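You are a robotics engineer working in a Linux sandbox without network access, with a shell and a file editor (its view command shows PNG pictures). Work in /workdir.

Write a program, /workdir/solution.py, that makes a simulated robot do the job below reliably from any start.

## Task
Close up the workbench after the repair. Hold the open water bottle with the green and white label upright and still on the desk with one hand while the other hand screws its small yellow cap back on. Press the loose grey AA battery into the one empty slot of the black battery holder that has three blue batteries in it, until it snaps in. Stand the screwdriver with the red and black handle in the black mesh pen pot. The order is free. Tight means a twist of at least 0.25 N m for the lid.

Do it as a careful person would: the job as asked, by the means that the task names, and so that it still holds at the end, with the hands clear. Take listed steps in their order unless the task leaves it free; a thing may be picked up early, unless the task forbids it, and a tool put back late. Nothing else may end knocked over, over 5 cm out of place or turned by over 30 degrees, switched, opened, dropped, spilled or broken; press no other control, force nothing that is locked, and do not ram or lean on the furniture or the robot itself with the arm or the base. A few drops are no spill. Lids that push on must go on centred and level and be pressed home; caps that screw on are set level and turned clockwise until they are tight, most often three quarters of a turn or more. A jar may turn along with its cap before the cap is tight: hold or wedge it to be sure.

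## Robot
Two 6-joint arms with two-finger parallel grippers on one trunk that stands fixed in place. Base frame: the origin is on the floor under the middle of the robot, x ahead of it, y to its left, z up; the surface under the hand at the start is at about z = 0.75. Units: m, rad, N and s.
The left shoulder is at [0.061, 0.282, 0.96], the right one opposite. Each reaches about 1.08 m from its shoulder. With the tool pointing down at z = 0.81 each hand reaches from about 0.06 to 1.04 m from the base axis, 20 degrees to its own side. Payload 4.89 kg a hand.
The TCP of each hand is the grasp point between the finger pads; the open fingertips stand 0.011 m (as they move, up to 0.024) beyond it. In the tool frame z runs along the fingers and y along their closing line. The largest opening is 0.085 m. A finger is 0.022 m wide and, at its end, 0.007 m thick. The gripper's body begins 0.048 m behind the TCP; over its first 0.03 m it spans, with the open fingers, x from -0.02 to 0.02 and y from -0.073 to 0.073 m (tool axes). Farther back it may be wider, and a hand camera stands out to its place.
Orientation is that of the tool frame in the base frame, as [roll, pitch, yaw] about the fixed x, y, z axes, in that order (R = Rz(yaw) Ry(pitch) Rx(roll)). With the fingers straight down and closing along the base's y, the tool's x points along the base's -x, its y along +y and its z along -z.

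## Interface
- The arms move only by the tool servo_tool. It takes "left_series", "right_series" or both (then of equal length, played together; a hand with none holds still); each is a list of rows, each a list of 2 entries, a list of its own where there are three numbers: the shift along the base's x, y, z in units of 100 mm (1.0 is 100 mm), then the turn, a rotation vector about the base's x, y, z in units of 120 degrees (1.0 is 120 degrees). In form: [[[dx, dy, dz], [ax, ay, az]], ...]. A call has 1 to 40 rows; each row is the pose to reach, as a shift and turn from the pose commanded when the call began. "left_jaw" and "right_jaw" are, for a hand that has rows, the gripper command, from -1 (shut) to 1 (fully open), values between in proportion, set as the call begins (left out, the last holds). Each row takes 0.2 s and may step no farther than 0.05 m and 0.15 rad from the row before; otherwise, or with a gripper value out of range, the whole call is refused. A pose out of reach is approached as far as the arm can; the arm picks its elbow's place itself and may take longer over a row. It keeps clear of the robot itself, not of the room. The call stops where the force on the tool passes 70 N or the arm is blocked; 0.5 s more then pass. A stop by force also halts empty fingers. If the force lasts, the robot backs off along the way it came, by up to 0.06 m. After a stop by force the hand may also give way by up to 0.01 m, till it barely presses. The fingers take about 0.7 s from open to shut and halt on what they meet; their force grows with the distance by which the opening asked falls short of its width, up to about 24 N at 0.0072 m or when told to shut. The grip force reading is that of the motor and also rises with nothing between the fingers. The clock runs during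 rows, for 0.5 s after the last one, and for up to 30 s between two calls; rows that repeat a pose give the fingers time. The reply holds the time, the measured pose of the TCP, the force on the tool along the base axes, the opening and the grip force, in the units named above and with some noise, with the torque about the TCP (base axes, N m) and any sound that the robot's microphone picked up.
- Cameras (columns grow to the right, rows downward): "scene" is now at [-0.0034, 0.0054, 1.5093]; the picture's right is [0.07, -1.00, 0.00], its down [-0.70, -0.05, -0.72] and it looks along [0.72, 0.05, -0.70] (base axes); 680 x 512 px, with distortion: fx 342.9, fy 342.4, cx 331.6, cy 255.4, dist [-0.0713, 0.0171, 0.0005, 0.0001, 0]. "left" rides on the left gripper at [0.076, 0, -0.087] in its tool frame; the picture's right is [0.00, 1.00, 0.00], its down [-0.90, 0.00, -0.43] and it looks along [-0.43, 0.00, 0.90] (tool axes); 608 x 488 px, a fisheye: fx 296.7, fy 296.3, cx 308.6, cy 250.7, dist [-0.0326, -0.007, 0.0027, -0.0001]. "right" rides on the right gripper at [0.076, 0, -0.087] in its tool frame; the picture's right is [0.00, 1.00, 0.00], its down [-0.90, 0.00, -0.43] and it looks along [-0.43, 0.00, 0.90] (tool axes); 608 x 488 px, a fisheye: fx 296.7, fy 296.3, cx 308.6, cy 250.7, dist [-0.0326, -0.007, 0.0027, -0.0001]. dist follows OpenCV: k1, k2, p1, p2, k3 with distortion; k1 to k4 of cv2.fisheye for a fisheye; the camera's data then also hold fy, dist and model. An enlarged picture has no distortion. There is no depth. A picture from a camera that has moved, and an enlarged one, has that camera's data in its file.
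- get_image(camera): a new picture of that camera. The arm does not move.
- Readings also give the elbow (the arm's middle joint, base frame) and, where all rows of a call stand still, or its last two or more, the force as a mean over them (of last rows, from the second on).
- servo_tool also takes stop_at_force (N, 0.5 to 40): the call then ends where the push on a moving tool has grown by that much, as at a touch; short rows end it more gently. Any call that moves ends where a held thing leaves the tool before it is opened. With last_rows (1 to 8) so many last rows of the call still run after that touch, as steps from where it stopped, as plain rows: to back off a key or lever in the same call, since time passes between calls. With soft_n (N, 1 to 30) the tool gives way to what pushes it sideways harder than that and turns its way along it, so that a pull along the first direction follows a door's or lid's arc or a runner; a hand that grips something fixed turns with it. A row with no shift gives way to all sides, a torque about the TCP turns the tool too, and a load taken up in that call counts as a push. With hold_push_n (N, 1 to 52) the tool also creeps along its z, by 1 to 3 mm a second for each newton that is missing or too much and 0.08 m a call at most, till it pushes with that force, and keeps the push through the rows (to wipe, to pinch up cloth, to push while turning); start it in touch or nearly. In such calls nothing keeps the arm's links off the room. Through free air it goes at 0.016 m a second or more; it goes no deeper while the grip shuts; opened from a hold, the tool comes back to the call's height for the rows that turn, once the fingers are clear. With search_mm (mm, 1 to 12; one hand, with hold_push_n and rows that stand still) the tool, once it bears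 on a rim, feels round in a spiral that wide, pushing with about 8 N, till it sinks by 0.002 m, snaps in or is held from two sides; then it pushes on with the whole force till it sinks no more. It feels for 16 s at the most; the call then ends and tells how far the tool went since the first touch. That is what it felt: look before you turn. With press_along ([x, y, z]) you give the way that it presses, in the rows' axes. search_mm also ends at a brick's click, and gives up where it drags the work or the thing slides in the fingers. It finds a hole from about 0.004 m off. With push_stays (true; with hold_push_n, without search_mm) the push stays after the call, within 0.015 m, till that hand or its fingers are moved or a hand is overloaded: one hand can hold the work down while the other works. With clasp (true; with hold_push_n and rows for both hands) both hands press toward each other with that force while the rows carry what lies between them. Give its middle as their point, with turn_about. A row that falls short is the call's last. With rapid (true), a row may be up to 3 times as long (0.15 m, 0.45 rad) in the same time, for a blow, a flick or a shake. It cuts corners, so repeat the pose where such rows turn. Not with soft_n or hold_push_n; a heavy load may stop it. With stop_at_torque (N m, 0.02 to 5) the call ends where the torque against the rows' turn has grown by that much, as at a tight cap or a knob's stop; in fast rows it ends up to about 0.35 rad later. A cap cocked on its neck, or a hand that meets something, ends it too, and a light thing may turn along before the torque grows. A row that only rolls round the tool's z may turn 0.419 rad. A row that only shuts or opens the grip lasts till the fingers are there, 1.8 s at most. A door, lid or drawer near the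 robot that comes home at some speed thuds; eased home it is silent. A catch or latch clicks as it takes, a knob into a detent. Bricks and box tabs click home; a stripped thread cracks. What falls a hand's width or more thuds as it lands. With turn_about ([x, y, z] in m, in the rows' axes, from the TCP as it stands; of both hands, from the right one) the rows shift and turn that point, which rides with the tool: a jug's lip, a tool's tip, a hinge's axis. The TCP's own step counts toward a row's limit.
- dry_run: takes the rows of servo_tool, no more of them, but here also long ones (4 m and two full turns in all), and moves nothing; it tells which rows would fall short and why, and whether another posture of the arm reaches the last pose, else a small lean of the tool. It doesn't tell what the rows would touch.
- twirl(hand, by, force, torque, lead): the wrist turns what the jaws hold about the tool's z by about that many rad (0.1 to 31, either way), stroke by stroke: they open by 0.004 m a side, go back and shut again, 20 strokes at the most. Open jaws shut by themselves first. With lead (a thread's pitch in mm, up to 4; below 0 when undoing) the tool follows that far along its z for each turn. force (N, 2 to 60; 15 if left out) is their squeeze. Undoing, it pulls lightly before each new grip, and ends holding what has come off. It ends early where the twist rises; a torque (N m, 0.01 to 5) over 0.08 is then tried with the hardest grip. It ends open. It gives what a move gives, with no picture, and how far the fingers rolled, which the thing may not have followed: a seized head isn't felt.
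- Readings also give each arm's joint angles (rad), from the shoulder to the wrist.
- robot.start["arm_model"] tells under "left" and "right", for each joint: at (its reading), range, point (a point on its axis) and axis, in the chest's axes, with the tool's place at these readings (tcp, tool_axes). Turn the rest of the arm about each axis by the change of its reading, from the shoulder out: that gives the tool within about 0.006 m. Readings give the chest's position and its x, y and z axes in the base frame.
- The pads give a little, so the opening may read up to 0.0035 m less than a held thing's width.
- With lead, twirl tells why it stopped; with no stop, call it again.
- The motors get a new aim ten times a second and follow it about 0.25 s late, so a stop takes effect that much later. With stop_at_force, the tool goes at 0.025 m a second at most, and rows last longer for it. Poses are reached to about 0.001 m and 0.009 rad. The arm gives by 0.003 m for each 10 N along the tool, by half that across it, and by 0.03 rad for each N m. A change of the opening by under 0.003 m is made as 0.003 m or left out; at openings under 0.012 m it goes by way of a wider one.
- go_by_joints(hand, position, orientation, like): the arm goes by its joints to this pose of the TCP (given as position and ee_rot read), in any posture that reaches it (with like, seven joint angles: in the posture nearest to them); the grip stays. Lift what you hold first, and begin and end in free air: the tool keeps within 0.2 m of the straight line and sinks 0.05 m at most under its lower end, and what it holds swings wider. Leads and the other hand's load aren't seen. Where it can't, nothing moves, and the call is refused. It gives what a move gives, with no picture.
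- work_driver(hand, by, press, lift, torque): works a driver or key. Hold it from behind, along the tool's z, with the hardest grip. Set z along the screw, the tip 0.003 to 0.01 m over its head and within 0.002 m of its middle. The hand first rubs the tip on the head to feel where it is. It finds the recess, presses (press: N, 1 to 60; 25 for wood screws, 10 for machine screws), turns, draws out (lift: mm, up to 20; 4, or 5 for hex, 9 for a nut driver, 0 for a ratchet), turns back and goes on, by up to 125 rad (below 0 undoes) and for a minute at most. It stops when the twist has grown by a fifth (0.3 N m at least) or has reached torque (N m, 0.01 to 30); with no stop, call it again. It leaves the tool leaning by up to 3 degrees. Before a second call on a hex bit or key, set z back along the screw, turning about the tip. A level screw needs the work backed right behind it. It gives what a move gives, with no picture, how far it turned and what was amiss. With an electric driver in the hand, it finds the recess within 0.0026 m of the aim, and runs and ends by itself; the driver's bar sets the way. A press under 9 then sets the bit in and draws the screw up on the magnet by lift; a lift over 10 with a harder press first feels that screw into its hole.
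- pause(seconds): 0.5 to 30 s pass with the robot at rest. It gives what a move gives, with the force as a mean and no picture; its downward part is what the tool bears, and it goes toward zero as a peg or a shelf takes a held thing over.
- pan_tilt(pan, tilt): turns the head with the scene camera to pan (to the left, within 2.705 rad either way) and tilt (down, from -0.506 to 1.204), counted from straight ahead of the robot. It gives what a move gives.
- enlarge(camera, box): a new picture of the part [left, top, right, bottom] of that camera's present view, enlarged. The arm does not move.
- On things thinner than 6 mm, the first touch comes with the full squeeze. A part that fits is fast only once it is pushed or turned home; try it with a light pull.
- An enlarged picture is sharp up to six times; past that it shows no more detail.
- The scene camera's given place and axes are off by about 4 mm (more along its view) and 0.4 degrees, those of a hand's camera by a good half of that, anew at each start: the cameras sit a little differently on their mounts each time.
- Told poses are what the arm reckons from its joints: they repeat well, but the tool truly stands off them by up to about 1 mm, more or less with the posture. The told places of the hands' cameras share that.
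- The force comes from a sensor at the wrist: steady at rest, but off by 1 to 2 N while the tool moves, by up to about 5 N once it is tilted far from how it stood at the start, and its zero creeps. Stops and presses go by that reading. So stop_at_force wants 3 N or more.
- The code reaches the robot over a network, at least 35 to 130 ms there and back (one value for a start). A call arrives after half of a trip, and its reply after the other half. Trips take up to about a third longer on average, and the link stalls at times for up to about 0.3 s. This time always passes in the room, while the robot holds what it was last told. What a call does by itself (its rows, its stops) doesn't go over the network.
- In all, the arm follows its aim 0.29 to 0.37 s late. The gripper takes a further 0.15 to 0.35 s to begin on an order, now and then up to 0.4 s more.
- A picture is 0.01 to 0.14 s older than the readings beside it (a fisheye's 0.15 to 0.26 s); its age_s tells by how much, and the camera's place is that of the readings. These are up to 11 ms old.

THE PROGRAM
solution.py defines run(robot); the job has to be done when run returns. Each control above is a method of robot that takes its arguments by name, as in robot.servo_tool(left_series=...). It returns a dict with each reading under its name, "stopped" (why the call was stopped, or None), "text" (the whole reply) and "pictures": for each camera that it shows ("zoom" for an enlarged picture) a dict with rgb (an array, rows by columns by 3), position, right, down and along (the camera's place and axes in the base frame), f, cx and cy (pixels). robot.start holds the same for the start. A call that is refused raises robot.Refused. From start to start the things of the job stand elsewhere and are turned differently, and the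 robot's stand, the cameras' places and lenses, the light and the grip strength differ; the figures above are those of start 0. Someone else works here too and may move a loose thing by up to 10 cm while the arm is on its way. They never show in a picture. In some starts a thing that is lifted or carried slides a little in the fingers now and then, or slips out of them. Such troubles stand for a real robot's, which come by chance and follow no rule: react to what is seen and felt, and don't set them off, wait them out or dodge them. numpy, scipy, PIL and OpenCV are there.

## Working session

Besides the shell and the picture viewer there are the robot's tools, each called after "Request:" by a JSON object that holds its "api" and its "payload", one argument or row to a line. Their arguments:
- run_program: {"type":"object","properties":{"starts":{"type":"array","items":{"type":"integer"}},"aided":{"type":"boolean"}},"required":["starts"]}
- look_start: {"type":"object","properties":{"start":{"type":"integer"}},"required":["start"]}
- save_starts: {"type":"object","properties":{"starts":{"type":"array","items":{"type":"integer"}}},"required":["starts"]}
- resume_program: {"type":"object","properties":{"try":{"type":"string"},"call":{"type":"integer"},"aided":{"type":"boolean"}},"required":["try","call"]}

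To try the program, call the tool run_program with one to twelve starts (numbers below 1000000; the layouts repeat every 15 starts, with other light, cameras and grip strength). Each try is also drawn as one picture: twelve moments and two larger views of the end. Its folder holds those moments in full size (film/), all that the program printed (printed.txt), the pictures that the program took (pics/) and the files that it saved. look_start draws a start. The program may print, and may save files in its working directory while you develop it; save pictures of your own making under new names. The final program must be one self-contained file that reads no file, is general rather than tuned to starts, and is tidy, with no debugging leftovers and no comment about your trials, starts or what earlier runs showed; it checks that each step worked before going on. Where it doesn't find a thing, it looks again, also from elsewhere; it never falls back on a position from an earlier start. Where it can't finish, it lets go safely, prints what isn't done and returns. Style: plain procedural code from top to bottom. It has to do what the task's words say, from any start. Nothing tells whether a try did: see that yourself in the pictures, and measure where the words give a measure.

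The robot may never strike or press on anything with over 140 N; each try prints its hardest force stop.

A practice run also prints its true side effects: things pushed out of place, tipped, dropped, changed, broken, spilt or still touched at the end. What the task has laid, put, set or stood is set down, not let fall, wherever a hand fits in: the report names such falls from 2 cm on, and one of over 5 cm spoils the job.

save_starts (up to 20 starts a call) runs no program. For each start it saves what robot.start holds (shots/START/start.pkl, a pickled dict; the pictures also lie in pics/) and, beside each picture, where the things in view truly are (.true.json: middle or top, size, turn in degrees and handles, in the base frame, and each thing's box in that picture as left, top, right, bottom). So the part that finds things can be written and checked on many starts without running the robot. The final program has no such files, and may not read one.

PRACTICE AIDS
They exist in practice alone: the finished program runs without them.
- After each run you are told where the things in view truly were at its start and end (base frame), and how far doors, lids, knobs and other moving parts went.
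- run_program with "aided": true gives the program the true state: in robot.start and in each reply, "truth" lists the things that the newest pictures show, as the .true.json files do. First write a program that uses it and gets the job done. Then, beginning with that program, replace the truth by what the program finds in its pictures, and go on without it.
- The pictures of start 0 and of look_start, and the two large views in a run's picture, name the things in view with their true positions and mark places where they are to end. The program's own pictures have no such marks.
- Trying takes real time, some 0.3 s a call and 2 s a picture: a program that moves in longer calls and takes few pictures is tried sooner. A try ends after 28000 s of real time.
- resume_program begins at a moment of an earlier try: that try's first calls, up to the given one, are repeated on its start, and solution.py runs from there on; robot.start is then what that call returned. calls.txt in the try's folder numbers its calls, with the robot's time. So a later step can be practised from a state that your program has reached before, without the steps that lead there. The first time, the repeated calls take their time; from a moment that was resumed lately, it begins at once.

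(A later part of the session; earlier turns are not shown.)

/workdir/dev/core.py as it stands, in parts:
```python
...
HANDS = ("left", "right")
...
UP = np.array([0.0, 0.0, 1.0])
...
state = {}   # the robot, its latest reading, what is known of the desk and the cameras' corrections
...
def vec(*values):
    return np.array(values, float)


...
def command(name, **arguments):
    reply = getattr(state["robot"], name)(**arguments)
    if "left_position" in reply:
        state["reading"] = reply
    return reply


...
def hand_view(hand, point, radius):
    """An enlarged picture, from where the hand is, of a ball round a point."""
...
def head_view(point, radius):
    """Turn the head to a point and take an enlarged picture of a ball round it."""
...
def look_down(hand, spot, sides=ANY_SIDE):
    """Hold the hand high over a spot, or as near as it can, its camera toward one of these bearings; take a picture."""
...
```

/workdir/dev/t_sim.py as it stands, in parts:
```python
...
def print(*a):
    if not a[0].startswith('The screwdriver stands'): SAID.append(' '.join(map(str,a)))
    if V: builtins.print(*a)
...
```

Request:
{"api": "run_program", "payload": {
  "starts": [145,146,147,148,149,150,151,152,153,154,155,156]
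}}

```text
start 145: the program ran to its end; ended at 508 s after 246 calls; force stops 0; side effects: none; picture: runs/041_start145/film.png
truly, at the start (base frame, m): water bottle middle [0.456, 0.016, 0.856], turned -28.0 degrees; spare holder's second slot middle [0.822, 0.322, 0.76], turned 122.0 degrees; cross-head screwdriver middle [0.497, -0.344, 0.759], turned -119.0 degrees; pen pot middle [0.504, -0.142, 0.799], turned 4.0 degrees; target box middle [0.683, -0.17, 0.851], turned -90.0 degrees; near flywheel middle [0.626, 0.524, 0.9], turned to -0.0 degrees (shut 0.0, open 360.0); jumper wire middle [0.615, 0.441, 0.83]; jumper wire middle [0.607, 0.457, 0.833]; test button middle [0.616, -0.385, 0.771], slid to -0.0 (shut 0.0, open 0.002)
truly, at the end (base frame, m): water bottle middle [0.456, 0.015, 0.856], turned -29.0 degrees; spare holder's second slot middle [0.822, 0.322, 0.76], turned 122.0 degrees; cross-head screwdriver middle [0.508, -0.138, 0.816], turned 75.0 degrees; pen pot middle [0.504, -0.142, 0.799], turned 4.0 degrees; near flywheel middle [0.626, 0.524, 0.9], turned to -0.0 degrees (shut 0.0, open 360.0); launcher turret middle [0.678, 0.633, 0.974], turned to 0.0 degrees (shut 0.0, open 30.0); jumper wire middle [0.607, 0.457, 0.833]; jumper wire middle [0.615, 0.441, 0.83]; far flywheel middle [0.731, 0.524, 0.902], turned to -0.0 degrees (shut 0.0, open 360.0); jumper wire middle [0.629, 0.498, 0.81]; jumper wire middle [0.592, 0.45, 0.776]; jumper wire middle [0.584, 0.451, 0.763]; usb plug middle [0.603, 0.441, 0.767], turned -90.0 degrees; jumper wire middle [0.586, 0.481, 0.758]; jumper wire middle [0.579, 0.565, 0.766]; barrel plug middle [0.582, 0.39, 0.758], turned -178.0 degrees
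truly, parts that move: near flywheel turns from 0 (shut) to 360 (open) degrees: -0 at the start, -0 to -0 on the way, -0 at the end; test button slides from 0 (shut) to 2 (open) mm: -0 at the start, -0 to -0 on the way, -0 at the end; launcher turret turns from 0 (shut) to 30 (open) degrees: 0 at the start, 0 to 0 on the way, 0 at the end; far flywheel turns from 0 (shut) to 360 (open) degrees: -0 at the start, -0 to -0 on the way, -0 at the end; tester needle turns from 0 (shut) to 84 (open) degrees: 0 at the start, 0 to 0 on the way, 0 at the end; tape measure hook slides from 0 (shut) to 58 (open) mm: -0 at the start, -0 to -0 on the way, -0 at the end; tape measure lock slides from 0 (shut) to 8 (open) mm: 0 at the start, 0 to 0 on the way, 0 at the end
The cap went 2.8 mm down its thread and took a twist of 0.34 N m.
The battery snapped in and lies level with the others.
The screwdriver stands in the pot.

start 146: the program ran to its end; ended at 520 s after 242 calls; force stops 0; side effects: none; picture: runs/041_start146/film.png
truly, at the start (base frame, m): water bottle middle [0.441, -0.094, 0.856], turned 85.0 degrees; cross-head screwdriver middle [0.433, -0.322, 0.759], turned -45.0 degrees; pen pot middle [0.59, -0.309, 0.799], turned -33.0 degrees; AA battery middle [0.57, 0.23, 0.757], turned -90.0 degrees; target box middle [0.783, -0.12, 0.851], turned -90.0 degrees; lid middle [0.51, -0.01, 0.756], turned -90.0 degrees; adapter cord middle [0.655, 0.234, 0.752]; test button middle [0.716, -0.335, 0.771], slid to -0.0 (shut 0.0, open 0.002); battery tester middle [0.725, -0.335, 0.767], turned -90.0 degrees; 9 volt adapter middle [0.722, 0.045, 0.776], turned -90.0 degrees
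truly, at the end (base frame, m): water bottle middle [0.442, -0.094, 0.856], turned 85.0 degrees; cross-head screwdriver middle [0.592, -0.306, 0.815], turned 84.0 degrees; pen pot middle [0.59, -0.309, 0.799], turned -33.0 degrees; near flywheel middle [0.726, 0.574, 0.9], turned to -0.0 degrees (shut 0.0, open 360.0); lid middle [0.442, -0.094, 0.96], turned 31.0 degrees; jumper wire middle [0.707, 0.507, 0.833]; jumper wire middle [0.715, 0.491, 0.83]; launcher turret middle [0.778, 0.683, 0.974], turned to 0.0 degrees (shut 0.0, open 30.0)
truly, parts that move: test button slides from 0 (shut) to 2 (open) mm: -0 at the start, -0 to -0 on the way, -0 at the end; near flywheel turns from 0 (shut) to 360 (open) degrees: -0 at the start, -0 to -0 on the way, -0 at the end; launcher turret turns from 0 (shut) to 30 (open) degrees: 0 at the start, 0 to 0 on the way, 0 at the end; tester needle turns from 0 (shut) to 84 (open) degrees: 0 at the start, 0 to 0 on the way, 0 at the end; far flywheel turns from 0 (shut) to 360 (open) degrees: -0 at the start, -0 to -0 on the way, -0 at the end; tape measure hook slides from 0 (shut) to 58 (open) mm: -0 at the start, -0 to -0 on the way, -0 at the end
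The cap went 3.0 mm down its thread and took a twist of 0.35 N m.
The battery snapped in and lies level with the others.
The screwdriver stands in the pot.

start 147: the program ran to its end; ended at 605 s after 281 calls; force stops 0; side effects: none; picture: runs/041_start147/film.png
truly, at the start (base frame, m): water bottle middle [0.615, -0.047, 0.856], turned -159.0 degrees; cross-head screwdriver middle [0.425, -0.315, 0.759], turned -76.0 degrees; pen pot middle [0.612, -0.175, 0.799], turned -97.0 degrees; AA battery middle [0.57, 0.23, 0.757], turned -90.0 degrees; test button middle [0.716, -0.335, 0.771], slid to -0.0 (shut 0.0, open 0.002); near flywheel middle [0.726, 0.574, 0.9], turned to -0.0 degrees (shut 0.0, open 360.0); jumper wire middle [0.715, 0.491, 0.83]; target box middle [0.783, -0.12, 0.851], turned -90.0 degrees; jumper wire middle [0.707, 0.507, 0.833]; adapter cord middle [0.655, 0.234, 0.752]; battery tester middle [0.725, -0.335, 0.767], turned -90.0 degrees
truly, at the end (base frame, m): water bottle middle [0.614, -0.047, 0.856], turned -155.0 degrees; spare holder's second slot middle [0.922, 0.372, 0.76], turned 122.0 degrees; cross-head screwdriver middle [0.615, -0.172, 0.815], turned 80.0 degrees; pen pot middle [0.612, -0.175, 0.799], turned -97.0 degrees; near flywheel middle [0.726, 0.574, 0.9], turned to -0.0 degrees (shut 0.0, open 360.0); jumper wire middle [0.707, 0.507, 0.833]; jumper wire middle [0.715, 0.491, 0.83]; launcher turret middle [0.778, 0.683, 0.974], turned to 0.0 degrees (shut 0.0, open 30.0)
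truly, parts that move: test button slides from 0 (shut) to 2 (open) mm: -0 at the start, -0 to -0 on the way, -0 at the end; near flywheel turns from 0 (shut) to 360 (open) degrees: -0 at the start, -0 to -0 on the way, -0 at the end; launcher turret turns from 0 (shut) to 30 (open) degrees: 0 at the start, 0 to 0 on the way, 0 at the end; tester needle turns from 0 (shut) to 84 (open) degrees: 0 at the start, 0 to 0 on the way, 0 at the end; far flywheel turns from 0 (shut) to 360 (open) degrees: -0 at the start, -0 to -0 on the way, -0 at the end; tape measure hook slides from 0 (shut) to 58 (open) mm: -0 at the start, -0 to -0 on the way, -0 at the end
The cap went 2.9 mm down its thread and took a twist of 0.34 N m.
Could not yet fit the battery: the left hand was stopped: stopped in row 8 (left hand): the held thing left the tool; the commanded pose is now the measured one.
The screwdriver stands in the pot.
The battery snapped in and lies level with the others.

start 148: the program ran to its end; ended at 523 s after 244 calls; force stops 0; side effects: none; picture: runs/041_start148/film.png
truly, at the start (base frame, m): water bottle middle [0.395, 0.084, 0.856], turned -179.0 degrees; spare holder's second slot middle [0.722, 0.322, 0.76], turned 122.0 degrees; cross-head screwdriver middle [0.232, -0.238, 0.759], turned 61.0 degrees; pen pot middle [0.317, -0.442, 0.799], turned -137.0 degrees; target box middle [0.583, -0.17, 0.851], turned -90.0 degrees; test button middle [0.516, -0.385, 0.771], slid to -0.0 (shut 0.0, open 0.002); battery tester middle [0.525, -0.385, 0.767], turned -90.0 degrees; near flywheel middle [0.526, 0.524, 0.9], turned to -0.0 degrees (shut 0.0, open 360.0); jumper wire middle [0.515, 0.441, 0.83]; battery charger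 middle [0.67, -0.385, 0.766], turned -90.0 degrees; jumper wire middle [0.507, 0.457, 0.833]; hot glue stick middle [0.568, 0.261, 0.763], turned -16.0 degrees; hot glue stick middle [0.571, 0.273, 0.763], turned -16.0 degrees; rechargeable AA battery middle [0.51, -0.48, 0.761], turned 0.0 degrees; far flywheel middle [0.631, 0.524, 0.902], turned to -0.0 degrees (shut 0.0, open 360.0); hot glue stick middle [0.574, 0.285, 0.763], turned -16.0 degrees
truly, at the end (base frame, m): water bottle middle [0.395, 0.084, 0.856], turned 178.0 degrees; spare holder's second slot middle [0.722, 0.322, 0.76], turned 122.0 degrees; cross-head screwdriver middle [0.315, -0.438, 0.816], turned 92.0 degrees; pen pot middle [0.317, -0.442, 0.799], turned -137.0 degrees; near flywheel middle [0.526, 0.524, 0.9], turned to -0.0 degrees (shut 0.0, open 360.0); launcher turret middle [0.578, 0.633, 0.974], turned to 0.0 degrees (shut 0.0, open 30.0); far flywheel middle [0.631, 0.524, 0.902], turned to -0.0 degrees (shut 0.0, open 360.0); jumper wire middle [0.507, 0.457, 0.833]; jumper wire middle [0.515, 0.441, 0.83]; jumper wire middle [0.529, 0.498, 0.81]; jumper wire middle [0.492, 0.45, 0.776]; usb plug middle [0.503, 0.441, 0.767], turned -90.0 degrees; jumper wire middle [0.484, 0.451, 0.763]; test button middle [0.516, -0.385, 0.771], slid to -0.0 (shut 0.0, open 0.002); jumper wire middle [0.486, 0.481, 0.758]; rechargeable AA battery middle [0.51, -0.48, 0.761], turned 0.0 degrees
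truly, parts that move: test button slides from 0 (shut) to 2 (open) mm: -0 at the start, -0 to -0 on the way, -0 at the end; near flywheel turns from 0 (shut) to 360 (open) degrees: -0 at the start, -0 to -0 on the way, -0 at the end; far flywheel turns from 0 (shut) to 360 (open) degrees: -0 at the start, -0 to -0 on the way, -0 at the end; launcher turret turns from 0 (shut) to 30 (open) degrees: 0 at the start, 0 to 0 on the way, 0 at the end; tester needle turns from 0 (shut) to 84 (open) degrees: 0 at the start, 0 to 0 on the way, 0 at the end; tape measure hook slides from 0 (shut) to 58 (open) mm: -0 at the start, -0 to -0 on the way, -0 at the end; tape measure lock slides from 0 (shut) to 8 (open) mm: 0 at the start, 0 to 0 on the way, 0 at the end
The cap went 2.8 mm down its thread and took a twist of 0.34 N m.
The battery snapped in and lies level with the others.
The screwdriver stands in the pot.

start 149: the program ran to its end; ended at 519 s after 247 calls; force stops 0; side effects: none; picture: runs/041_start149/film.png
truly, at the start (base frame, m): water bottle middle [0.596, 0.082, 0.856], turned -32.0 degrees; cross-head screwdriver middle [0.444, -0.341, 0.759], turned 67.0 degrees; pen pot middle [0.595, -0.306, 0.799], turned -52.0 degrees; AA battery middle [0.57, 0.23, 0.757], turned -90.0 degrees
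truly, at the end (base frame, m): water bottle middle [0.596, 0.081, 0.856], turned -33.0 degrees; cross-head screwdriver middle [0.6, -0.307, 0.816], turned -37.0 degrees; pen pot middle [0.595, -0.306, 0.799], turned -52.0 degrees; near flywheel middle [0.726, 0.574, 0.9], turned to -0.0 degrees (shut 0.0, open 360.0); jumper wire middle [0.707, 0.507, 0.833]; jumper wire middle [0.715, 0.491, 0.83]; launcher turret middle [0.778, 0.683, 0.974], turned to 0.0 degrees (shut 0.0, open 30.0)
truly, parts that move: near flywheel turns from 0 (shut) to 360 (open) degrees: -0 at the start, -0 to -0 on the way, -0 at the end; launcher turret turns from 0 (shut) to 30 (open) degrees: 0 at the start, 0 to 0 on the way, 0 at the end; test button slides from 0 (shut) to 2 (open) mm: -0 at the start, -0 to -0 on the way, -0 at the end; tester needle turns from 0 (shut) to 84 (open) degrees: 0 at the start, 0 to 0 on the way, 0 at the end; far flywheel turns from 0 (shut) to 360 (open) degrees: -0 at the start, -0 to -0 on the way, -0 at the end; tape measure hook slides from 0 (shut) to 58 (open) mm: -0 at the start, -0 to -0 on the way, -0 at the end
The cap went 2.9 mm down its thread and took a twist of 0.35 N m.
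The battery snapped in and lies level with the others.
The screwdriver stands in the pot.

start 150: the program ran to its end; ended at 525 s after 255 calls; force stops 0; side effects: none; picture: runs/041_start150/film.png
truly, at the start (base frame, m): water bottle middle [0.572, 0.132, 0.856], turned -77.0 degrees; cross-head screwdriver middle [0.52, -0.352, 0.759], turned 107.0 degrees; pen pot middle [0.589, -0.075, 0.799], turned -18.0 degrees; target box middle [0.783, -0.12, 0.851], turned -90.0 degrees; test button middle [0.716, -0.335, 0.771], slid to -0.0 (shut 0.0, open 0.002); battery tester middle [0.725, -0.335, 0.767], turned -90.0 degrees; lid middle [0.51, -0.01, 0.756], turned -90.0 degrees; AA battery middle [0.57, 0.23, 0.757], turned -90.0 degrees; rechargeable AA battery middle [0.71, -0.43, 0.761], turned 0.0 degrees; rechargeable AA battery middle [0.71, -0.45, 0.761], turned 0.0 degrees
truly, at the end (base frame, m): water bottle middle [0.572, 0.132, 0.856], turned -76.0 degrees; cross-head screwdriver middle [0.593, -0.074, 0.815], turned 37.0 degrees; pen pot middle [0.589, -0.075, 0.799], turned -18.0 degrees; near flywheel middle [0.726, 0.574, 0.9], turned to -0.0 degrees (shut 0.0, open 360.0); lid middle [0.572, 0.132, 0.96], turned 93.0 degrees; jumper wire middle [0.707, 0.507, 0.833]; jumper wire middle [0.715, 0.491, 0.83]; launcher turret middle [0.778, 0.683, 0.974], turned to 0.0 degrees (shut 0.0, open 30.0)
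truly, parts that move: test button slides from 0 (shut) to 2 (open) mm: -0 at the start, -0 to -0 on the way, -0 at the end; near flywheel turns from 0 (shut) to 360 (open) degrees: -0 at the start, -0 to -0 on the way, -0 at the end; launcher turret turns from 0 (shut) to 30 (open) degrees: 0 at the start, 0 to 0 on the way, 0 at the end; tester needle turns from 0 (shut) to 84 (open) degrees: 0 at the start, 0 to 0 on the way, 0 at the end; far flywheel turns from 0 (shut) to 360 (open) degrees: -0 at the start, -0 to -0 on the way, -0 at the end; tape measure lock slides from 0 (shut) to 8 (open) mm: 0 at the start, 0 to 0 on the way, 0 at the end; tape measure hook slides from 0 (shut) to 58 (open) mm: -0 at the start, -0 to -0 on the way, -0 at the end
The cap went 2.9 mm down its thread and took a twist of 0.34 N m.
The battery snapped in and lies level with the others.
The screwdriver stands in the pot.

start 151: the program ran to its end; ended at 535 s after 258 calls; force stops 0; side effects: none; picture: runs/041_start151/film.png
truly, at the start (base frame, m): water bottle middle [0.483, -0.114, 0.856], turned -25.0 degrees; spare holder's second slot middle [0.822, 0.273, 0.76], turned 122.0 degrees; cross-head screwdriver middle [0.39, -0.416, 0.759], turned 85.0 degrees; pen pot middle [0.493, -0.257, 0.799], turned 94.0 degrees; adapter cord middle [0.555, 0.134, 0.752]; AA battery middle [0.47, 0.13, 0.757], turned -90.0 degrees; jumper wire middle [0.615, 0.391, 0.83]; jumper wire middle [0.607, 0.407, 0.833]; hot glue stick middle [0.668, 0.212, 0.763], turned -16.0 degrees; hot glue stick middle [0.671, 0.223, 0.763], turned -16.0 degrees; hot glue stick middle [0.674, 0.235, 0.763], turned -16.0 degrees; near flywheel middle [0.625, 0.474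, 0.9], turned to -0.0 degrees (shut 0.0, open 360.0); jumper wire middle [0.646, 0.29, 0.762]; opened glue stick pack middle [0.675, 0.249, 0.76], turned -106.0 degrees; jumper wire middle [0.602, 0.308, 0.755]; barrel plug middle [0.581, 0.341, 0.758], turned -178.0 degrees
truly, at the end (base frame, m): water bottle middle [0.482, -0.114, 0.856], turned -25.0 degrees; spare holder's second slot middle [0.822, 0.273, 0.76], turned 122.0 degrees; cross-head screwdriver middle [0.494, -0.253, 0.815], turned 91.0 degrees; pen pot middle [0.493, -0.257, 0.799], turned 94.0 degrees; near flywheel middle [0.625, 0.474, 0.9], turned to -0.0 degrees (shut 0.0, open 360.0); launcher turret middle [0.678, 0.583, 0.974], turned to 0.0 degrees (shut 0.0, open 30.0); jumper wire middle [0.607, 0.407, 0.833]; jumper wire middle [0.615, 0.391, 0.83]; far flywheel middle [0.73, 0.475, 0.902], turned to -0.0 degrees (shut 0.0, open 360.0); jumper wire middle [0.629, 0.448, 0.81]; lid middle [0.482, -0.114, 0.96], turned 30.0 degrees; jumper wire middle [0.592, 0.4, 0.776]; jumper wire middle [0.579, 0.515, 0.766]; jumper wire middle [0.584, 0.401, 0.763]; test button middle [0.616, -0.435, 0.771], slid to -0.0 (shut 0.0, open 0.002); jumper wire middle [0.523, 0.527, 0.746]
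truly, parts that move: near flywheel turns from 0 (shut) to 360 (open) degrees: -0 at the start, -0 to -0 on the way, -0 at the end; launcher turret turns from 0 (shut) to 30 (open) degrees: 0 at the start, 0 to 0 on the way, 0 at the end; far flywheel turns from 0 (shut) to 360 (open) degrees: -0 at the start, -0 to -0 on the way, -0 at the end; test button slides from 0 (shut) to 2 (open) mm: -0 at the start, -0 to -0 on the way, -0 at the end; tester needle turns from 0 (shut) to 84 (open) degrees: 0 at the start, 0 to 0 on the way, 0 at the end; tape measure lock slides from 0 (shut) to 8 (open) mm: 0 at the start, 0 to 0 on the way, 0 at the end; tape measure hook slides from 0 (shut) to 58 (open) mm: -0 at the start, -0 to -0 on the way, -0 at the end
The cap went 2.9 mm down its thread and took a twist of 0.35 N m.
The battery snapped in and lies level with the others.
The screwdriver stands in the pot.

start 152: the program ran to its end; ended at 525 s after 242 calls; force stops 0; side effects: none; picture: runs/041_start152/film.png
truly, at the start (base frame, m): water bottle middle [0.578, -0.053, 0.856], turned -10.0 degrees; cross-head screwdriver middle [0.487, -0.337, 0.759], turned -113.0 degrees; pen pot middle [0.608, -0.229, 0.799], turned 9.0 degrees; AA battery middle [0.57, 0.23, 0.757], turned -90.0 degrees
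truly, at the end (base frame, m): water bottle middle [0.578, -0.053, 0.856], turned -11.0 degrees; cross-head screwdriver middle [0.609, -0.225, 0.815], turned 73.0 degrees; pen pot middle [0.608, -0.229, 0.799], turned 9.0 degrees; near flywheel middle [0.726, 0.574, 0.9], turned to -0.0 degrees (shut 0.0, open 360.0); jumper wire middle [0.707, 0.507, 0.833]; jumper wire middle [0.715, 0.491, 0.83]; launcher turret middle [0.778, 0.683, 0.974], turned to 0.0 degrees (shut 0.0, open 30.0)
truly, parts that move: near flywheel turns from 0 (shut) to 360 (open) degrees: -0 at the start, -0 to -0 on the way, -0 at the end; launcher turret turns from 0 (shut) to 30 (open) degrees: 0 at the start, 0 to 0 on the way, 0 at the end; test button slides from 0 (shut) to 2 (open) mm: -0 at the start, -0 to -0 on the way, -0 at the end; tester needle turns from 0 (shut) to 84 (open) degrees: 0 at the start, 0 to 0 on the way, 0 at the end; far flywheel turns from 0 (shut) to 360 (open) degrees: -0 at the start, -0 to -0 on the way, -0 at the end; tape measure hook slides from 0 (shut) to 58 (open) mm: -0 at the start, -0 to -0 on the way, -0 at the end
The cap went 2.9 mm down its thread and took a twist of 0.35 N m.
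The battery snapped in and lies level with the others.
The screwdriver stands in the pot.

start 153: the program ran to its end; ended at 550 s after 258 calls; force stops 0; side effects: none; picture: runs/041_start153/film.png
truly, at the start (base frame, m): water bottle middle [0.456, -0.107, 0.856], turned -147.0 degrees; spare holder's second slot middle [0.772, 0.372, 0.76], turned 122.0 degrees; cross-head screwdriver middle [0.304, -0.224, 0.759], turned -113.0 degrees; pen pot middle [0.456, -0.355, 0.799], turned 117.0 degrees; glue gun middle [0.675, 0.145, 0.771], turned -78.0 degrees; 9 volt adapter middle [0.572, 0.045, 0.776], turned -90.0 degrees; target box middle [0.633, -0.12, 0.851], turned -90.0 degrees; hot glue stick middle [0.618, 0.311, 0.763], turned -16.0 degrees; adapter cord middle [0.505, 0.234, 0.752]; hot glue stick middle [0.621, 0.323, 0.763], turned -16.0 degrees; hot glue stick middle [0.624, 0.335, 0.763], turned -16.0 degrees; table tennis ball middle [0.792, 0.128, 0.777], turned -90.0 degrees; test button middle [0.566, -0.335, 0.771], slid to -0.0 (shut 0.0, open 0.002); opened glue stick pack middle [0.625, 0.349, 0.76], turned -106.0 degrees; AA battery middle [0.42, 0.23, 0.757], turned -90.0 degrees; table tennis ball middle [0.792, 0.085, 0.777], turned -90.0 degrees
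truly, at the end (base frame, m): water bottle middle [0.457, -0.106, 0.856], turned -146.0 degrees; spare holder's second slot middle [0.771, 0.372, 0.76], turned 122.0 degrees; cross-head screwdriver middle [0.455, -0.351, 0.815], turned 89.0 degrees; pen pot middle [0.456, -0.355, 0.799], turned 117.0 degrees; near flywheel middle [0.576, 0.574, 0.9], turned to -0.0 degrees (shut 0.0, open 360.0); launcher turret middle [0.628, 0.683, 0.974], turned to 0.0 degrees (shut 0.0, open 30.0); jumper wire middle [0.557, 0.507, 0.833]; jumper wire middle [0.565, 0.491, 0.83]; far flywheel middle [0.681, 0.574, 0.902], turned to -0.0 degrees (shut 0.0, open 360.0); jumper wire middle [0.579, 0.548, 0.81]; jumper wire middle [0.542, 0.5, 0.776]; usb plug middle [0.553, 0.491, 0.767], turned -90.0 degrees; jumper wire middle [0.534, 0.501, 0.763]; lid middle [0.457, -0.106, 0.96], turned -8.0 degrees; barrel plug middle [0.532, 0.44, 0.758], turned -178.0 degrees; rechargeable AA battery middle [0.56, -0.45, 0.761], turned 0.0 degrees
truly, parts that move: test button slides from 0 (shut) to 2 (open) mm: -0 at the start, -0 to -0 on the way, -0 at the end; near flywheel turns from 0 (shut) to 360 (open) degrees: -0 at the start, -0 to -0 on the way, -0 at the end; launcher turret turns from 0 (shut) to 30 (open) degrees: 0 at the start, 0 to 0 on the way, 0 at the end; far flywheel turns from 0 (shut) to 360 (open) degrees: -0 at the start, -0 to -0 on the way, -0 at the end; tester needle turns from 0 (shut) to 84 (open) degrees: 0 at the start, 0 to 0 on the way, 0 at the end; tape measure hook slides from 0 (shut) to 58 (open) mm: -0 at the start, -0 to -0 on the way, -0 at the end; tape measure lock slides from 0 (shut) to 8 (open) mm: 0 at the start, 0 to 0 on the way, 0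 at the end
The cap went 3.0 mm down its thread and took a twist of 0.35 N m.
The battery snapped in and lies level with the others.
The screwdriver stands in the pot.

start 154: the program ran to its end; ended at 540 s after 261 calls; force stops 0; side effects: none; picture: runs/041_start154/film.png
truly, at the start (base frame, m): water bottle middle [0.3, 0.112, 0.856], turned 91.0 degrees; spare holder's second slot middle [0.772, 0.322, 0.76], turned 122.0 degrees; cross-head screwdriver middle [0.289, -0.295, 0.759], turned 99.0 degrees; pen pot middle [0.396, -0.411, 0.799], turned 100.0 degrees; target box middle [0.633, -0.17, 0.851], turned -90.0 degrees; test button middle [0.566, -0.385, 0.771], slid to -0.0 (shut 0.0, open 0.002); battery tester middle [0.575, -0.385, 0.767], turned -90.0 degrees; battery charger middle [0.72, -0.385, 0.766], turned -90.0 degrees; 9 volt adapter middle [0.572, -0.005, 0.776], turned -90.0 degrees; adapter cord middle [0.505, 0.184, 0.752]; rechargeable AA battery middle [0.56, -0.48, 0.761], turned 0.0 degrees; hot glue stick middle [0.618, 0.261, 0.763], turned -16.0 degrees; craft stick middle [0.814, -0.204, 0.757], turned -88.0 degrees; AA battery middle [0.42, 0.18, 0.757], turned -90.0 degrees; hot glue stick middle [0.621, 0.273, 0.763], turned -16.0 degrees; rechargeable AA battery middle [0.56, -0.5, 0.761], turned 0.0 degrees
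truly, at the end (base frame, m): water bottle middle [0.298, 0.112, 0.856], turned 86.0 degrees; spare holder's second slot middle [0.772, 0.322, 0.76], turned 122.0 degrees; cross-head screwdriver middle [0.394, -0.407, 0.816], turned 91.0 degrees; pen pot middle [0.396, -0.411, 0.799], turned 100.0 degrees; near flywheel middle [0.576, 0.524, 0.9], turned to -0.0 degrees (shut 0.0, open 360.0); launcher turret middle [0.628, 0.633, 0.974], turned to 0.0 degrees (shut 0.0, open 30.0); jumper wire middle [0.557, 0.457, 0.833]; jumper wire middle [0.565, 0.441, 0.83]; far flywheel middle [0.681, 0.524, 0.902], turned to -0.0 degrees (shut 0.0, open 360.0); jumper wire middle [0.579, 0.498, 0.81]; jumper wire middle [0.542, 0.45, 0.776]; jumper wire middle [0.534, 0.451, 0.763]; usb plug middle [0.553, 0.441, 0.767], turned -90.0 degrees; jumper wire middle [0.536, 0.481, 0.758]; test button middle [0.566, -0.385, 0.771], slid to -0.0 (shut 0.0, open 0.002); jumper wire middle [0.529, 0.565, 0.766]
truly, parts that move: test button slides from 0 (shut) to 2 (open) mm: -0 at the start, -0 to -0 on the way, -0 at the end; near flywheel turns from 0 (shut) to 360 (open) degrees: -0 at the start, -0 to -0 on the way, -0 at the end; launcher turret turns from 0 (shut) to 30 (open) degrees: 0 at the start, 0 to 0 on the way, 0 at the end; far flywheel turns from 0 (shut) to 360 (open) degrees: -0 at the start, -0 to -0 on the way, -0 at the end; tape measure lock slides from 0 (shut) to 8 (open) mm: 0 at the start, 0 to 0 on the way, 0 at the end; tape measure hook slides from 0 (shut) to 58 (open) mm: -0 at the start, -0 to -0 on the way, -0 at the end; tester needle turns from 0 (shut) to 84 (open) degrees: 0 at the start, 0 to 0 on the way, 0 at the end
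The cap went 2.7 mm down its thread and took a twist of 0.36 N m.
The battery snapped in and lies level with the others.
The screwdriver stands in the pot.

start 155: the program ran to its end; ended at 528 s after 246 calls; force stops 0; side effects: none; picture: runs/041_start155/film.png
truly, at the start (base frame, m): water bottle middle [0.443, 0.039, 0.856], turned 134.0 degrees; spare holder's second slot middle [0.772, 0.322, 0.76], turned 122.0 degrees; cross-head screwdriver middle [0.268, -0.232, 0.759], turned 82.0 degrees; pen pot middle [0.344, -0.528, 0.799], turned 32.0 degrees; target box middle [0.633, -0.17, 0.851], turned -90.0 degrees; test button middle [0.566, -0.385, 0.771], slid to -0.0 (shut 0.0, open 0.002); battery tester middle [0.575, -0.385, 0.767], turned -90.0 degrees; battery charger middle [0.72, -0.385, 0.766], turned -90.0 degrees; rechargeable AA battery middle [0.56, -0.48, 0.761], turned 0.0 degrees; dead battery tub middle [0.66, -0.53, 0.77], turned -90.0 degrees; rechargeable AA battery middle [0.56, -0.5, 0.761], turned 0.0 degrees; AA battery middle [0.56, -0.52, 0.761], turned 0.0 degrees; AA battery middle [0.56, -0.54, 0.761], turned 0.0 degrees; battery tray middle [0.56, -0.53, 0.76], turned -90.0 degrees; motor driver board middle [0.88, -0.67, 0.993], turned -154.0 degrees; battery charger cord middle [0.853, -0.407, 0.767]
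truly, at the end (base frame, m): water bottle middle [0.443, 0.039, 0.856], turned 134.0 degrees; spare holder's second slot middle [0.772, 0.322, 0.76], turned 122.0 degrees; cross-head screwdriver middle [0.341, -0.524, 0.815], turned 95.0 degrees; pen pot middle [0.344, -0.528, 0.799], turned 32.0 degrees; near flywheel middle [0.576, 0.524, 0.9], turned to -0.0 degrees (shut 0.0, open 360.0); launcher turret middle [0.628, 0.633, 0.974], turned to 0.0 degrees (shut 0.0, open 30.0); jumper wire middle [0.557, 0.457, 0.833]; jumper wire middle [0.565, 0.441, 0.83]; far flywheel middle [0.681, 0.524, 0.902], turned to -0.0 degrees (shut 0.0, open 360.0); jumper wire middle [0.579, 0.498, 0.81]; jumper wire middle [0.542, 0.45, 0.776]; jumper wire middle [0.534, 0.451, 0.763]; usb plug middle [0.553, 0.441, 0.767], turned -90.0 degrees; jumper wire middle [0.536, 0.481, 0.758]; test button middle [0.566, -0.385, 0.771], slid to -0.0 (shut 0.0, open 0.002); rechargeable AA battery middle [0.56, -0.48, 0.761], turned 0.0 degrees
truly, parts that move: test button slides from 0 (shut) to 2 (open) mm: -0 at the start, -0 to -0 on the way, -0 at the end; near flywheel turns from 0 (shut) to 360 (open) degrees: -0 at the start, -0 to -0 on the way, -0 at the end; launcher turret turns from 0 (shut) to 30 (open) degrees: 0 at the start, 0 to 0 on the way, 0 at the end; far flywheel turns from 0 (shut) to 360 (open) degrees: -0 at the start, -0 to -0 on the way, -0 at the end; tape measure hook slides from 0 (shut) to 58 (open) mm: -0 at the start, -0 to -0 on the way, -0 at the end; tape measure lock slides from 0 (shut) to 8 (open) mm: 0 at the start, 0 to 0 on the way, 0 at the end
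The cap went 2.9 mm down its thread and took a twist of 0.35 N m.
The battery snapped in and lies level with the others.
The screwdriver stands in the pot.

start 156: the program ran to its end; ended at 524 s after 257 calls; force stops 0; side effects: none; picture: runs/041_start156/film.png
truly, at the start (base frame, m): water bottle middle [0.353, 0.085, 0.856], turned 97.0 degrees; spare holder's second slot middle [0.772, 0.323, 0.76], turned 122.0 degrees; cross-head screwdriver middle [0.421, -0.171, 0.759], turned -171.0 degrees; pen pot middle [0.375, -0.273, 0.799], turned 139.0 degrees; near flywheel middle [0.575, 0.524, 0.9], turned to -0.0 degrees (shut 0.0, open 360.0); far flywheel middle [0.68, 0.525, 0.902], turned to -0.0 degrees (shut 0.0, open 360.0); jumper wire middle [0.565, 0.441, 0.83]; jumper wire middle [0.557, 0.457, 0.833]; launcher turret middle [0.628, 0.633, 0.974], turned to 0.0 degrees (shut 0.0, open 30.0); target box middle [0.633, -0.17, 0.851], turned -90.0 degrees; jumper wire middle [0.579, 0.498, 0.81]; sensor lead middle [0.632, 0.414, 0.78]; sensor lead middle [0.634, 0.414, 0.78]; sensor lead middle [0.636, 0.414, 0.78]; sensor lead middle [0.629, 0.414, 0.779]; jumper wire middle [0.596, 0.34, 0.762]
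truly, at the end (base frame, m): water bottle middle [0.352, 0.085, 0.856], turned 96.0 degrees; spare holder's second slot middle [0.772, 0.322, 0.76], turned 122.0 degrees; cross-head screwdriver middle [0.379, -0.273, 0.816], turned -2.0 degrees; pen pot middle [0.375, -0.273, 0.799], turned 140.0 degrees; near flywheel middle [0.575, 0.524, 0.9], turned to -0.0 degrees (shut 0.0, open 360.0); launcher turret middle [0.628, 0.633, 0.974], turned to 0.0 degrees (shut 0.0, open 30.0); jumper wire middle [0.557, 0.457, 0.833]; jumper wire middle [0.565, 0.441, 0.83]; far flywheel middle [0.68, 0.525, 0.902], turned to -0.0 degrees (shut 0.0, open 360.0); jumper wire middle [0.579, 0.498, 0.81]; jumper wire middle [0.542, 0.45, 0.776]; jumper wire middle [0.534, 0.451, 0.763]; usb plug middle [0.553, 0.441, 0.767], turned -90.0 degrees; jumper wire middle [0.536, 0.481, 0.758]; test button middle [0.566, -0.385, 0.771], slid to -0.0 (shut 0.0, open 0.002); rechargeable AA battery middle [0.56, -0.48, 0.761], turned 0.0 degrees
truly, parts that move: near flywheel turns from 0 (shut) to 360 (open) degrees: -0 at the start, -0 to -0 on the way, -0 at the end; far flywheel turns from 0 (shut) to 360 (open) degrees: -0 at the start, -0 to -0 on the way, -0 at the end; launcher turret turns from 0 (shut) to 30 (open) degrees: 0 at the start, 0 to 0 on the way, 0 at the end; test button slides from 0 (shut) to 2 (open) mm: -0 at the start, -0 to -0 on the way, -0 at the end; tester needle turns from 0 (shut) to 84 (open) degrees: 0 at the start, 0 to 0 on the way, 0 at the end; tape measure hook slides from 0 (shut) to 58 (open) mm: -0 at the start, -0 to -0 on the way, -0 at the end; tape measure lock slides from 0 (shut) to 8 (open) mm: 0 at the start, 0 to 0 on the way, 0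 at the end
The cap went 2.6 mm down its thread and took a twist of 0.35 N m.
The battery snapped in and lies level with the others.
The screwdriver stands in the pot.
```

View /workdir/runs/041_start147/film.png

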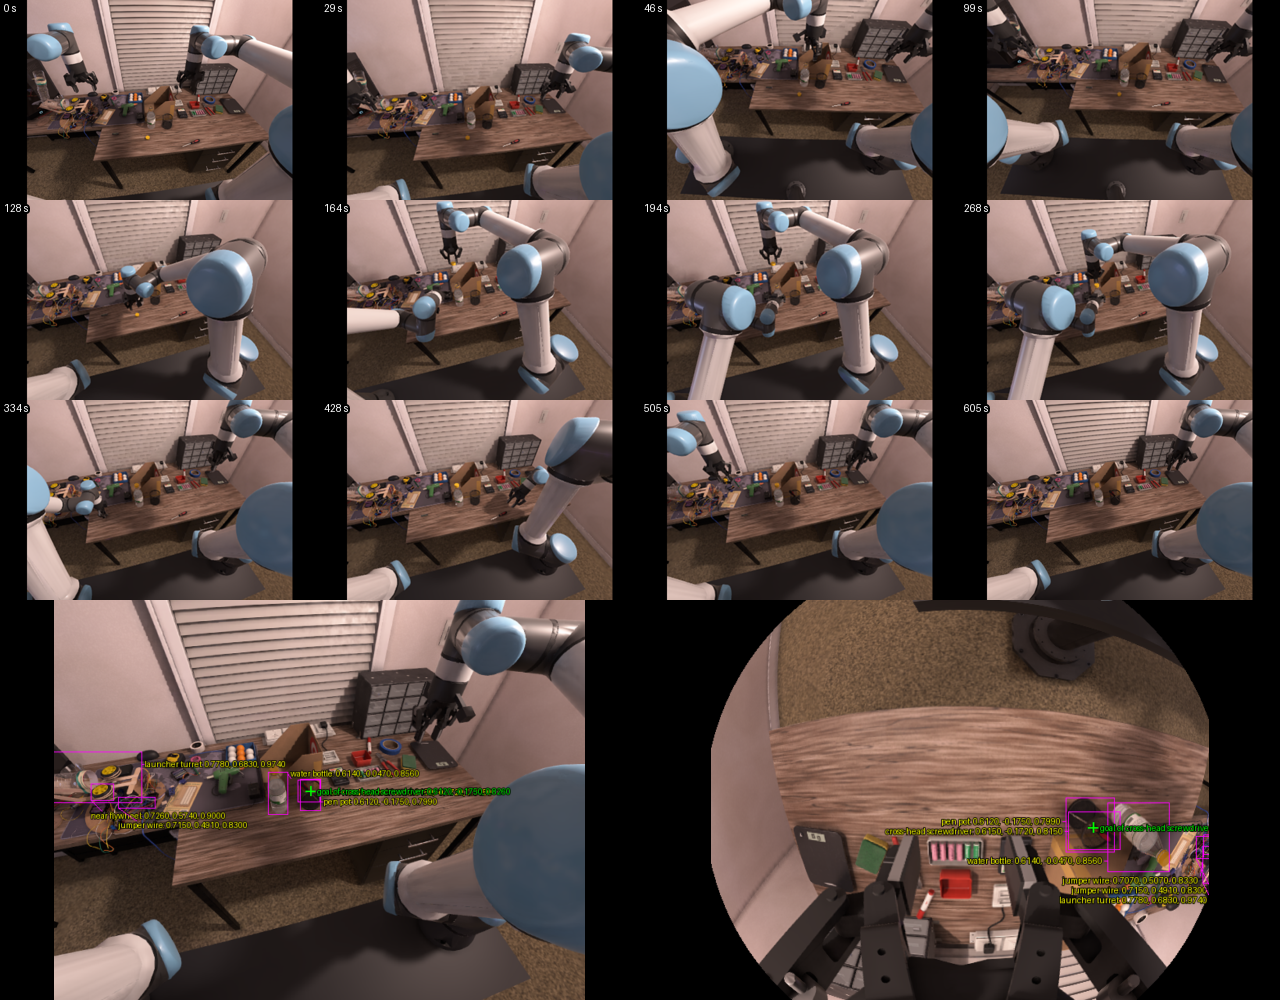

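```bash
cd /workdir; ls runs/041_start147 runs/041_start147/film; ls runs/041_start147/pics | tail -30; cat /tmp/w/mp.py; cat runs/041_start147/printed.txt; grep -n -i "left the tool\|thud\|snap\|click" runs/041_start147/calls.txt | head
```

```text
runs/041_start147:
calls.txt
film
film.png
pics
printed.txt
solution.py

runs/041_start147/film:
00_0s.png
01_29s.png
02_46s.png
03_99s.png
04_128s.png
05_164s.png
06_194s.png
07_268s.png
08_334s.png
09_428s.png
10_505s.png
11_605s.png
254_zoom.json
254_zoom.png
258_zoom.json
258_zoom.png
263_zoom.json
263_zoom.png
264_zoom.json
264_zoom.png
268_zoom.json
268_zoom.png
277_zoom.json
277_zoom.png
280_zoom.json
280_zoom.png
287_zoom.json
287_zoom.png
289_zoom.json
289_zoom.png
290_zoom.json
290_zoom.png
293_zoom.json
293_zoom.png
294_zoom.json
294_zoom.png
296_zoom.json
296_zoom.png
297_zoom.json
297_zoom.png
302_zoom.json
302_zoom.png
import sys, glob, cv2, numpy as np
size, cols, run = int(sys.argv[1]), int(sys.argv[2]), sys.argv[3]; ims=[]
for n in sys.argv[4].split(','):
    f = glob.glob('/workdir/runs/%s/pics/%03d_*.png' % (run, int(n)))[0]
    im = cv2.resize(cv2.imread(f), (size, size), interpolation=cv2.INTER_AREA)
    cv2.putText(im, n, (3, 14), 0, 0.5, (255, 255, 255), 1); ims.append(im)
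while len(ims) % cols: ims.append(ims[0]*0)
cv2.imwrite('/tmp/w/a.png', np.vstack([np.hstack(ims[i:i+cols]) for i in range(0, len(ims), cols)]))
The cap went 2.9 mm down its thread and took a twist of 0.34 N m.
Could not yet fit the battery: the left hand was stopped: stopped in row 8 (left hand): the held thing left the tool; the commanded pose is now the measured one.
The screwdriver stands in the pot.
The battery snapped in and lies level with the others.
```

```bash
cd /workdir; for s in $(seq 145 156); do echo -n "$s: "; tail -1 runs/041_start$s/calls.txt | cut -c1-80; done; ls dev/x_*; cat dev/x_end.py 2>/dev/null | head -50; sed -n 1,40p dev/shadow.py
```

```text
145: 246 508.1 s servo_tool
146: 242 519.7 s servo_tool
147: 281 604.6 s servo_tool
148: 244 523.0 s servo_tool
149: 247 518.9 s servo_tool
150: 255 524.8 s servo_tool
151: 258 534.9 s servo_tool
152: 242 524.5 s servo_tool
153: 258 550.4 s servo_tool
154: 261 540.4 s servo_tool
155: 246 528.2 s servo_tool
156: 257 524.2 s servo_tool
dev/x_drop.py
dev/x_dry.py
dev/x_dry2.py
dev/x_dry3.py
dev/x_head.py
dev/x_res.py


# ---- development only: logs against the truth, never used for control
import pickle, builtins, time, sys, traceback
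LOG = []
def dev(*a):
    with open('dev.txt', 'a') as f:
        builtins.print('%6.1f' % state['reading']['time_s'], *a, file=f)
def print(*a):
    dev('SAY', *a); builtins.print('%.0f' % state['reading']['time_s'], *a)
NAMES = {'bottle': 'water bottle', 'cap': 'lid', 'pot': 'pen pot', 'screwdriver': 'cross-head screwdriver', 'battery': 'AA battery', 'holder': "spare holder's second slot"}
TRUE = {}
def mm(v): return np.round(np.asarray(v) * 1000, 1)
_command = command
def command(name, **arguments):
    reply = _command(name, **arguments)
    if 'truth' in reply and reply.get('pictures'):
        state['truth'] = reply['truth']
        for key, full in NAMES.items():
            ts = [t for t in reply['truth'] if t['name'] == full]
            hand = [h for h in held if held[h]['name'] == key]
            was = carried(hand[0])['at'] if hand else np.array(TRUE[key]['centre']) if key in TRUE else None
            if key == 'battery':
                ts = [t for t in ts if (t['centre'][2] < 0.7585 and t['centre'][1] > -0.3) or was is not None and np.linalg.norm(np.array(t['centre']) - was) < 0.013]
            if ts:
                t = min(ts, key=lambda t: np.linalg.norm(np.array(t['centre']) - was) if was is not None else 0)
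                if key in TRUE and key not in [h['name'] for h in held.values()] and np.linalg.norm(np.array(t['centre']) - TRUE[key]['centre']) > 0.006:
                    dev('TRUE MOVE', key, TRUE[key]['centre'], 'seen at %.0f' % TRUE[key]['t'], '->', t['centre'], t['yaw'], t['tilt'])
                TRUE[key] = dict(t, t=state['reading']['time_s'], n=state.get('n', 0) + 1)
        state['n'] = state.get('n', 0) + 1
    if 'left_position' in reply:
        notes = [l for l in reply['text'].split('\n') if not l.startswith(('left', 'right', 'chest', 'head', 'time_s'))]
        if notes or reply['stopped']:
            dev('   ', name, [n[:90] for n in notes])
    return reply
def fresh(name):
    return TRUE[name] if name in TRUE and TRUE[name]['n'] == state['n'] else None
_enlarged = enlarged
def enlarged(camera, middle, half):
    view = _enlarged(camera, middle, half)
```

```bash
cd /workdir; cat > dev/x_end.py <<'E'


def run(robot):
    state.update(robot=robot, reading=robot.start, desk=0.75, back=0.45, steady=None, potted=False, reported=[],
                 fell={}, barred={hand: [] for hand in HANDS}, mount={hand: np.zeros(6) for hand in HANDS},
                 cast={camera: np.zeros(2) for camera in HANDS + ("scene",)})
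    true = {}
    def note(reply):
        for t in reply.get("truth", []):
            true.setdefault(t["name"], {})[tuple(np.round(t["centre"], 3))] = t
    for pan in (0.4, -0.4):
        command("pan_tilt", pan=pan, tilt=0.85)
        note(command("get_image", camera="scene"))
    first = lambda name: np.array(list(true[name].values())[0]["centre"])
    note(command("get_image", camera="left"))
    bottle, pot = first("water bottle"), first("pen pot")
    ims = [head_view(bottle + 0.03 * UP, 0.13)["rgb"]]
    note(command("get_image", camera="scene"))
    note(command("enlarge", camera="scene", box=[280, 200, 390, 310]))
    ims.append(head_view(pot + 0.02 * UP, 0.1)["rgb"])
    fly = first("near flywheel")
    slot = vec(fly[0] + 0.196, fly[1] - 0.202, 0.76)
    look_down("left", slot)
    ims.append(hand_view("left", slot, 0.06)["rgb"])
    note(command("enlarge", camera="left", box=[200, 100, 420, 400]))
    slot = first("spare holder's second slot")
    for name in ("lid", "AA battery", "cross-head screwdriver"):
        for t in true.get(name, {}).values():
            if name != "AA battery" or np.linalg.norm(np.array(t["centre"]) - slot) < 0.012:
                print(name, t["centre"], t.get("yaw"), t.get("tilt"))
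    print("slot", list(true["spare holder's second slot"].values())[0]["centre"], "bottle", bottle)
    cv2.imwrite("end.png", np.hstack([cv2.resize(im, (300, 300), interpolation=cv2.INTER_AREA) for im in ims])[..., ::-1])
E
cat dev/core.py dev/x_end.py > solution.py; python -m py_compile solution.py
```

```text
(no output)
```

Request:
{"api": "resume_program", "payload": {
  "try": "041_start147",
  "call": 281,
  "aided": true
}}

```text
start 147: the program crashed; ended at 608 s after 5 calls; force stops 0; side effects: none; picture: runs/042_start147/film.png
truly, at the start (base frame, m): water bottle middle [0.615, -0.047, 0.856], turned -159.0 degrees; cross-head screwdriver middle [0.425, -0.315, 0.759], turned -76.0 degrees; pen pot middle [0.612, -0.175, 0.799], turned -97.0 degrees; AA battery middle [0.57, 0.23, 0.757], turned -90.0 degrees; test button middle [0.716, -0.335, 0.771], slid to -0.0 (shut 0.0, open 0.002); near flywheel middle [0.726, 0.574, 0.9], turned to -0.0 degrees (shut 0.0, open 360.0); jumper wire middle [0.715, 0.491, 0.83]; target box middle [0.783, -0.12, 0.851], turned -90.0 degrees; jumper wire middle [0.707, 0.507, 0.833]; adapter cord middle [0.655, 0.234, 0.752]; battery tester middle [0.725, -0.335, 0.767], turned -90.0 degrees
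truly, at the end (base frame, m): water bottle middle [0.614, -0.047, 0.856], turned -155.0 degrees; cross-head screwdriver middle [0.615, -0.172, 0.815], turned 80.0 degrees; pen pot middle [0.612, -0.175, 0.799], turned -97.0 degrees; near flywheel middle [0.726, 0.574, 0.9], turned to -0.0 degrees (shut 0.0, open 360.0); jumper wire middle [0.707, 0.507, 0.833]; jumper wire middle [0.715, 0.491, 0.83]; launcher turret middle [0.778, 0.683, 0.974], turned to 0.0 degrees (shut 0.0, open 30.0)
truly, parts that move: test button slides from 0 (shut) to 2 (open) mm: -0 at the start, -0 to -0 on the way, -0 at the end; near flywheel turns from 0 (shut) to 360 (open) degrees: -0 at the start, -0 to -0 on the way, -0 at the end; launcher turret turns from 0 (shut) to 30 (open) degrees: 0 at the start, 0 to 0 on the way, 0 at the end; far flywheel turns from 0 (shut) to 360 (open) degrees: -0 at the start, -0 to -0 on the way, -0 at the end
Traceback (most recent call last):
  File "solution.py", line 1610, in run
    ims = [head_view(bottle + 0.03 * UP, 0.13)["rgb"]]
           ~~~~~~~~~^^^^^^^^^^^^^^^^^^^^^^^^^^
  File "solution.py", line 443, in head_view
    lens = state["robot"].start["pictures"]["scene"]
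           ~~~~~~~~~~~~~~~~~~~~~~~~~~~~~~~~^^^^^^^^^
KeyError: 'scene'
```

```bash
cd /workdir; python - <<'E'
s=open('dev/x_end.py').read()
s=s.replace('''    true = {}
''','''    true = {}
    for camera in ("scene", "left", "right"):
        robot.start.setdefault("pictures", {})[camera] = robot.get_image(camera=camera)["pictures"][camera]
''')
open('dev/x_end.py','w').write(s)
E
cat dev/core.py dev/x_end.py > solution.py; python -m py_compile solution.py
```

```text
(no output)
```

Request:
{"api": "resume_program", "payload": {
  "try": "041_start147",
  "call": 281,
  "aided": true
}}

```text
start 147: the program ran to its end; ended at 615 s after 18 calls; force stops 0; side effects: none; picture: runs/043_start147/film.png
truly, at the start (base frame, m): water bottle middle [0.615, -0.047, 0.856], turned -159.0 degrees; cross-head screwdriver middle [0.425, -0.315, 0.759], turned -76.0 degrees; pen pot middle [0.612, -0.175, 0.799], turned -97.0 degrees; AA battery middle [0.57, 0.23, 0.757], turned -90.0 degrees; test button middle [0.716, -0.335, 0.771], slid to -0.0 (shut 0.0, open 0.002); near flywheel middle [0.726, 0.574, 0.9], turned to -0.0 degrees (shut 0.0, open 360.0); jumper wire middle [0.715, 0.491, 0.83]; target box middle [0.783, -0.12, 0.851], turned -90.0 degrees; jumper wire middle [0.707, 0.507, 0.833]; adapter cord middle [0.655, 0.234, 0.752]; battery tester middle [0.725, -0.335, 0.767], turned -90.0 degrees
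truly, at the end (base frame, m): water bottle middle [0.614, -0.047, 0.856], turned -155.0 degrees; spare holder's second slot middle [0.922, 0.372, 0.76], turned 122.0 degrees; cross-head screwdriver middle [0.615, -0.172, 0.815], turned 80.0 degrees; pen pot middle [0.612, -0.175, 0.799], turned -97.0 degrees; far flywheel middle [0.831, 0.574, 0.902], turned to -0.0 degrees (shut 0.0, open 360.0); near flywheel middle [0.726, 0.574, 0.9], turned to -0.0 degrees (shut 0.0, open 360.0); jumper wire middle [0.715, 0.491, 0.83]; jumper wire middle [0.707, 0.507, 0.833]; launcher turret middle [0.778, 0.683, 0.974], turned to 0.0 degrees (shut 0.0, open 30.0); sensor lead middle [0.786, 0.464, 0.78]; sensor lead middle [0.784, 0.464, 0.78]; sensor lead middle [0.782, 0.464, 0.78]; servo lead middle [0.901, 0.323, 0.768]; servo lead middle [0.9, 0.321, 0.768]; sensor lead middle [0.779, 0.464, 0.779]; ultrasonic sensor middle [0.824, 0.405, 0.762], turned -170.0 degrees
truly, parts that move: test button slides from 0 (shut) to 2 (open) mm: -0 at the start, -0 to -0 on the way, -0 at the end; near flywheel turns from 0 (shut) to 360 (open) degrees: -0 at the start, -0 to -0 on the way, -0 at the end; launcher turret turns from 0 (shut) to 30 (open) degrees: 0 at the start, 0 to 0 on the way, 0 at the end; far flywheel turns from 0 (shut) to 360 (open) degrees: -0 at the start, -0 to -0 on the way, -0 at the end
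cross-head screwdriver [0.615, -0.172, 0.815] 80.0 58
slot [0.922, 0.372, 0.76] bottle [ 0.614 -0.047  0.856]
```

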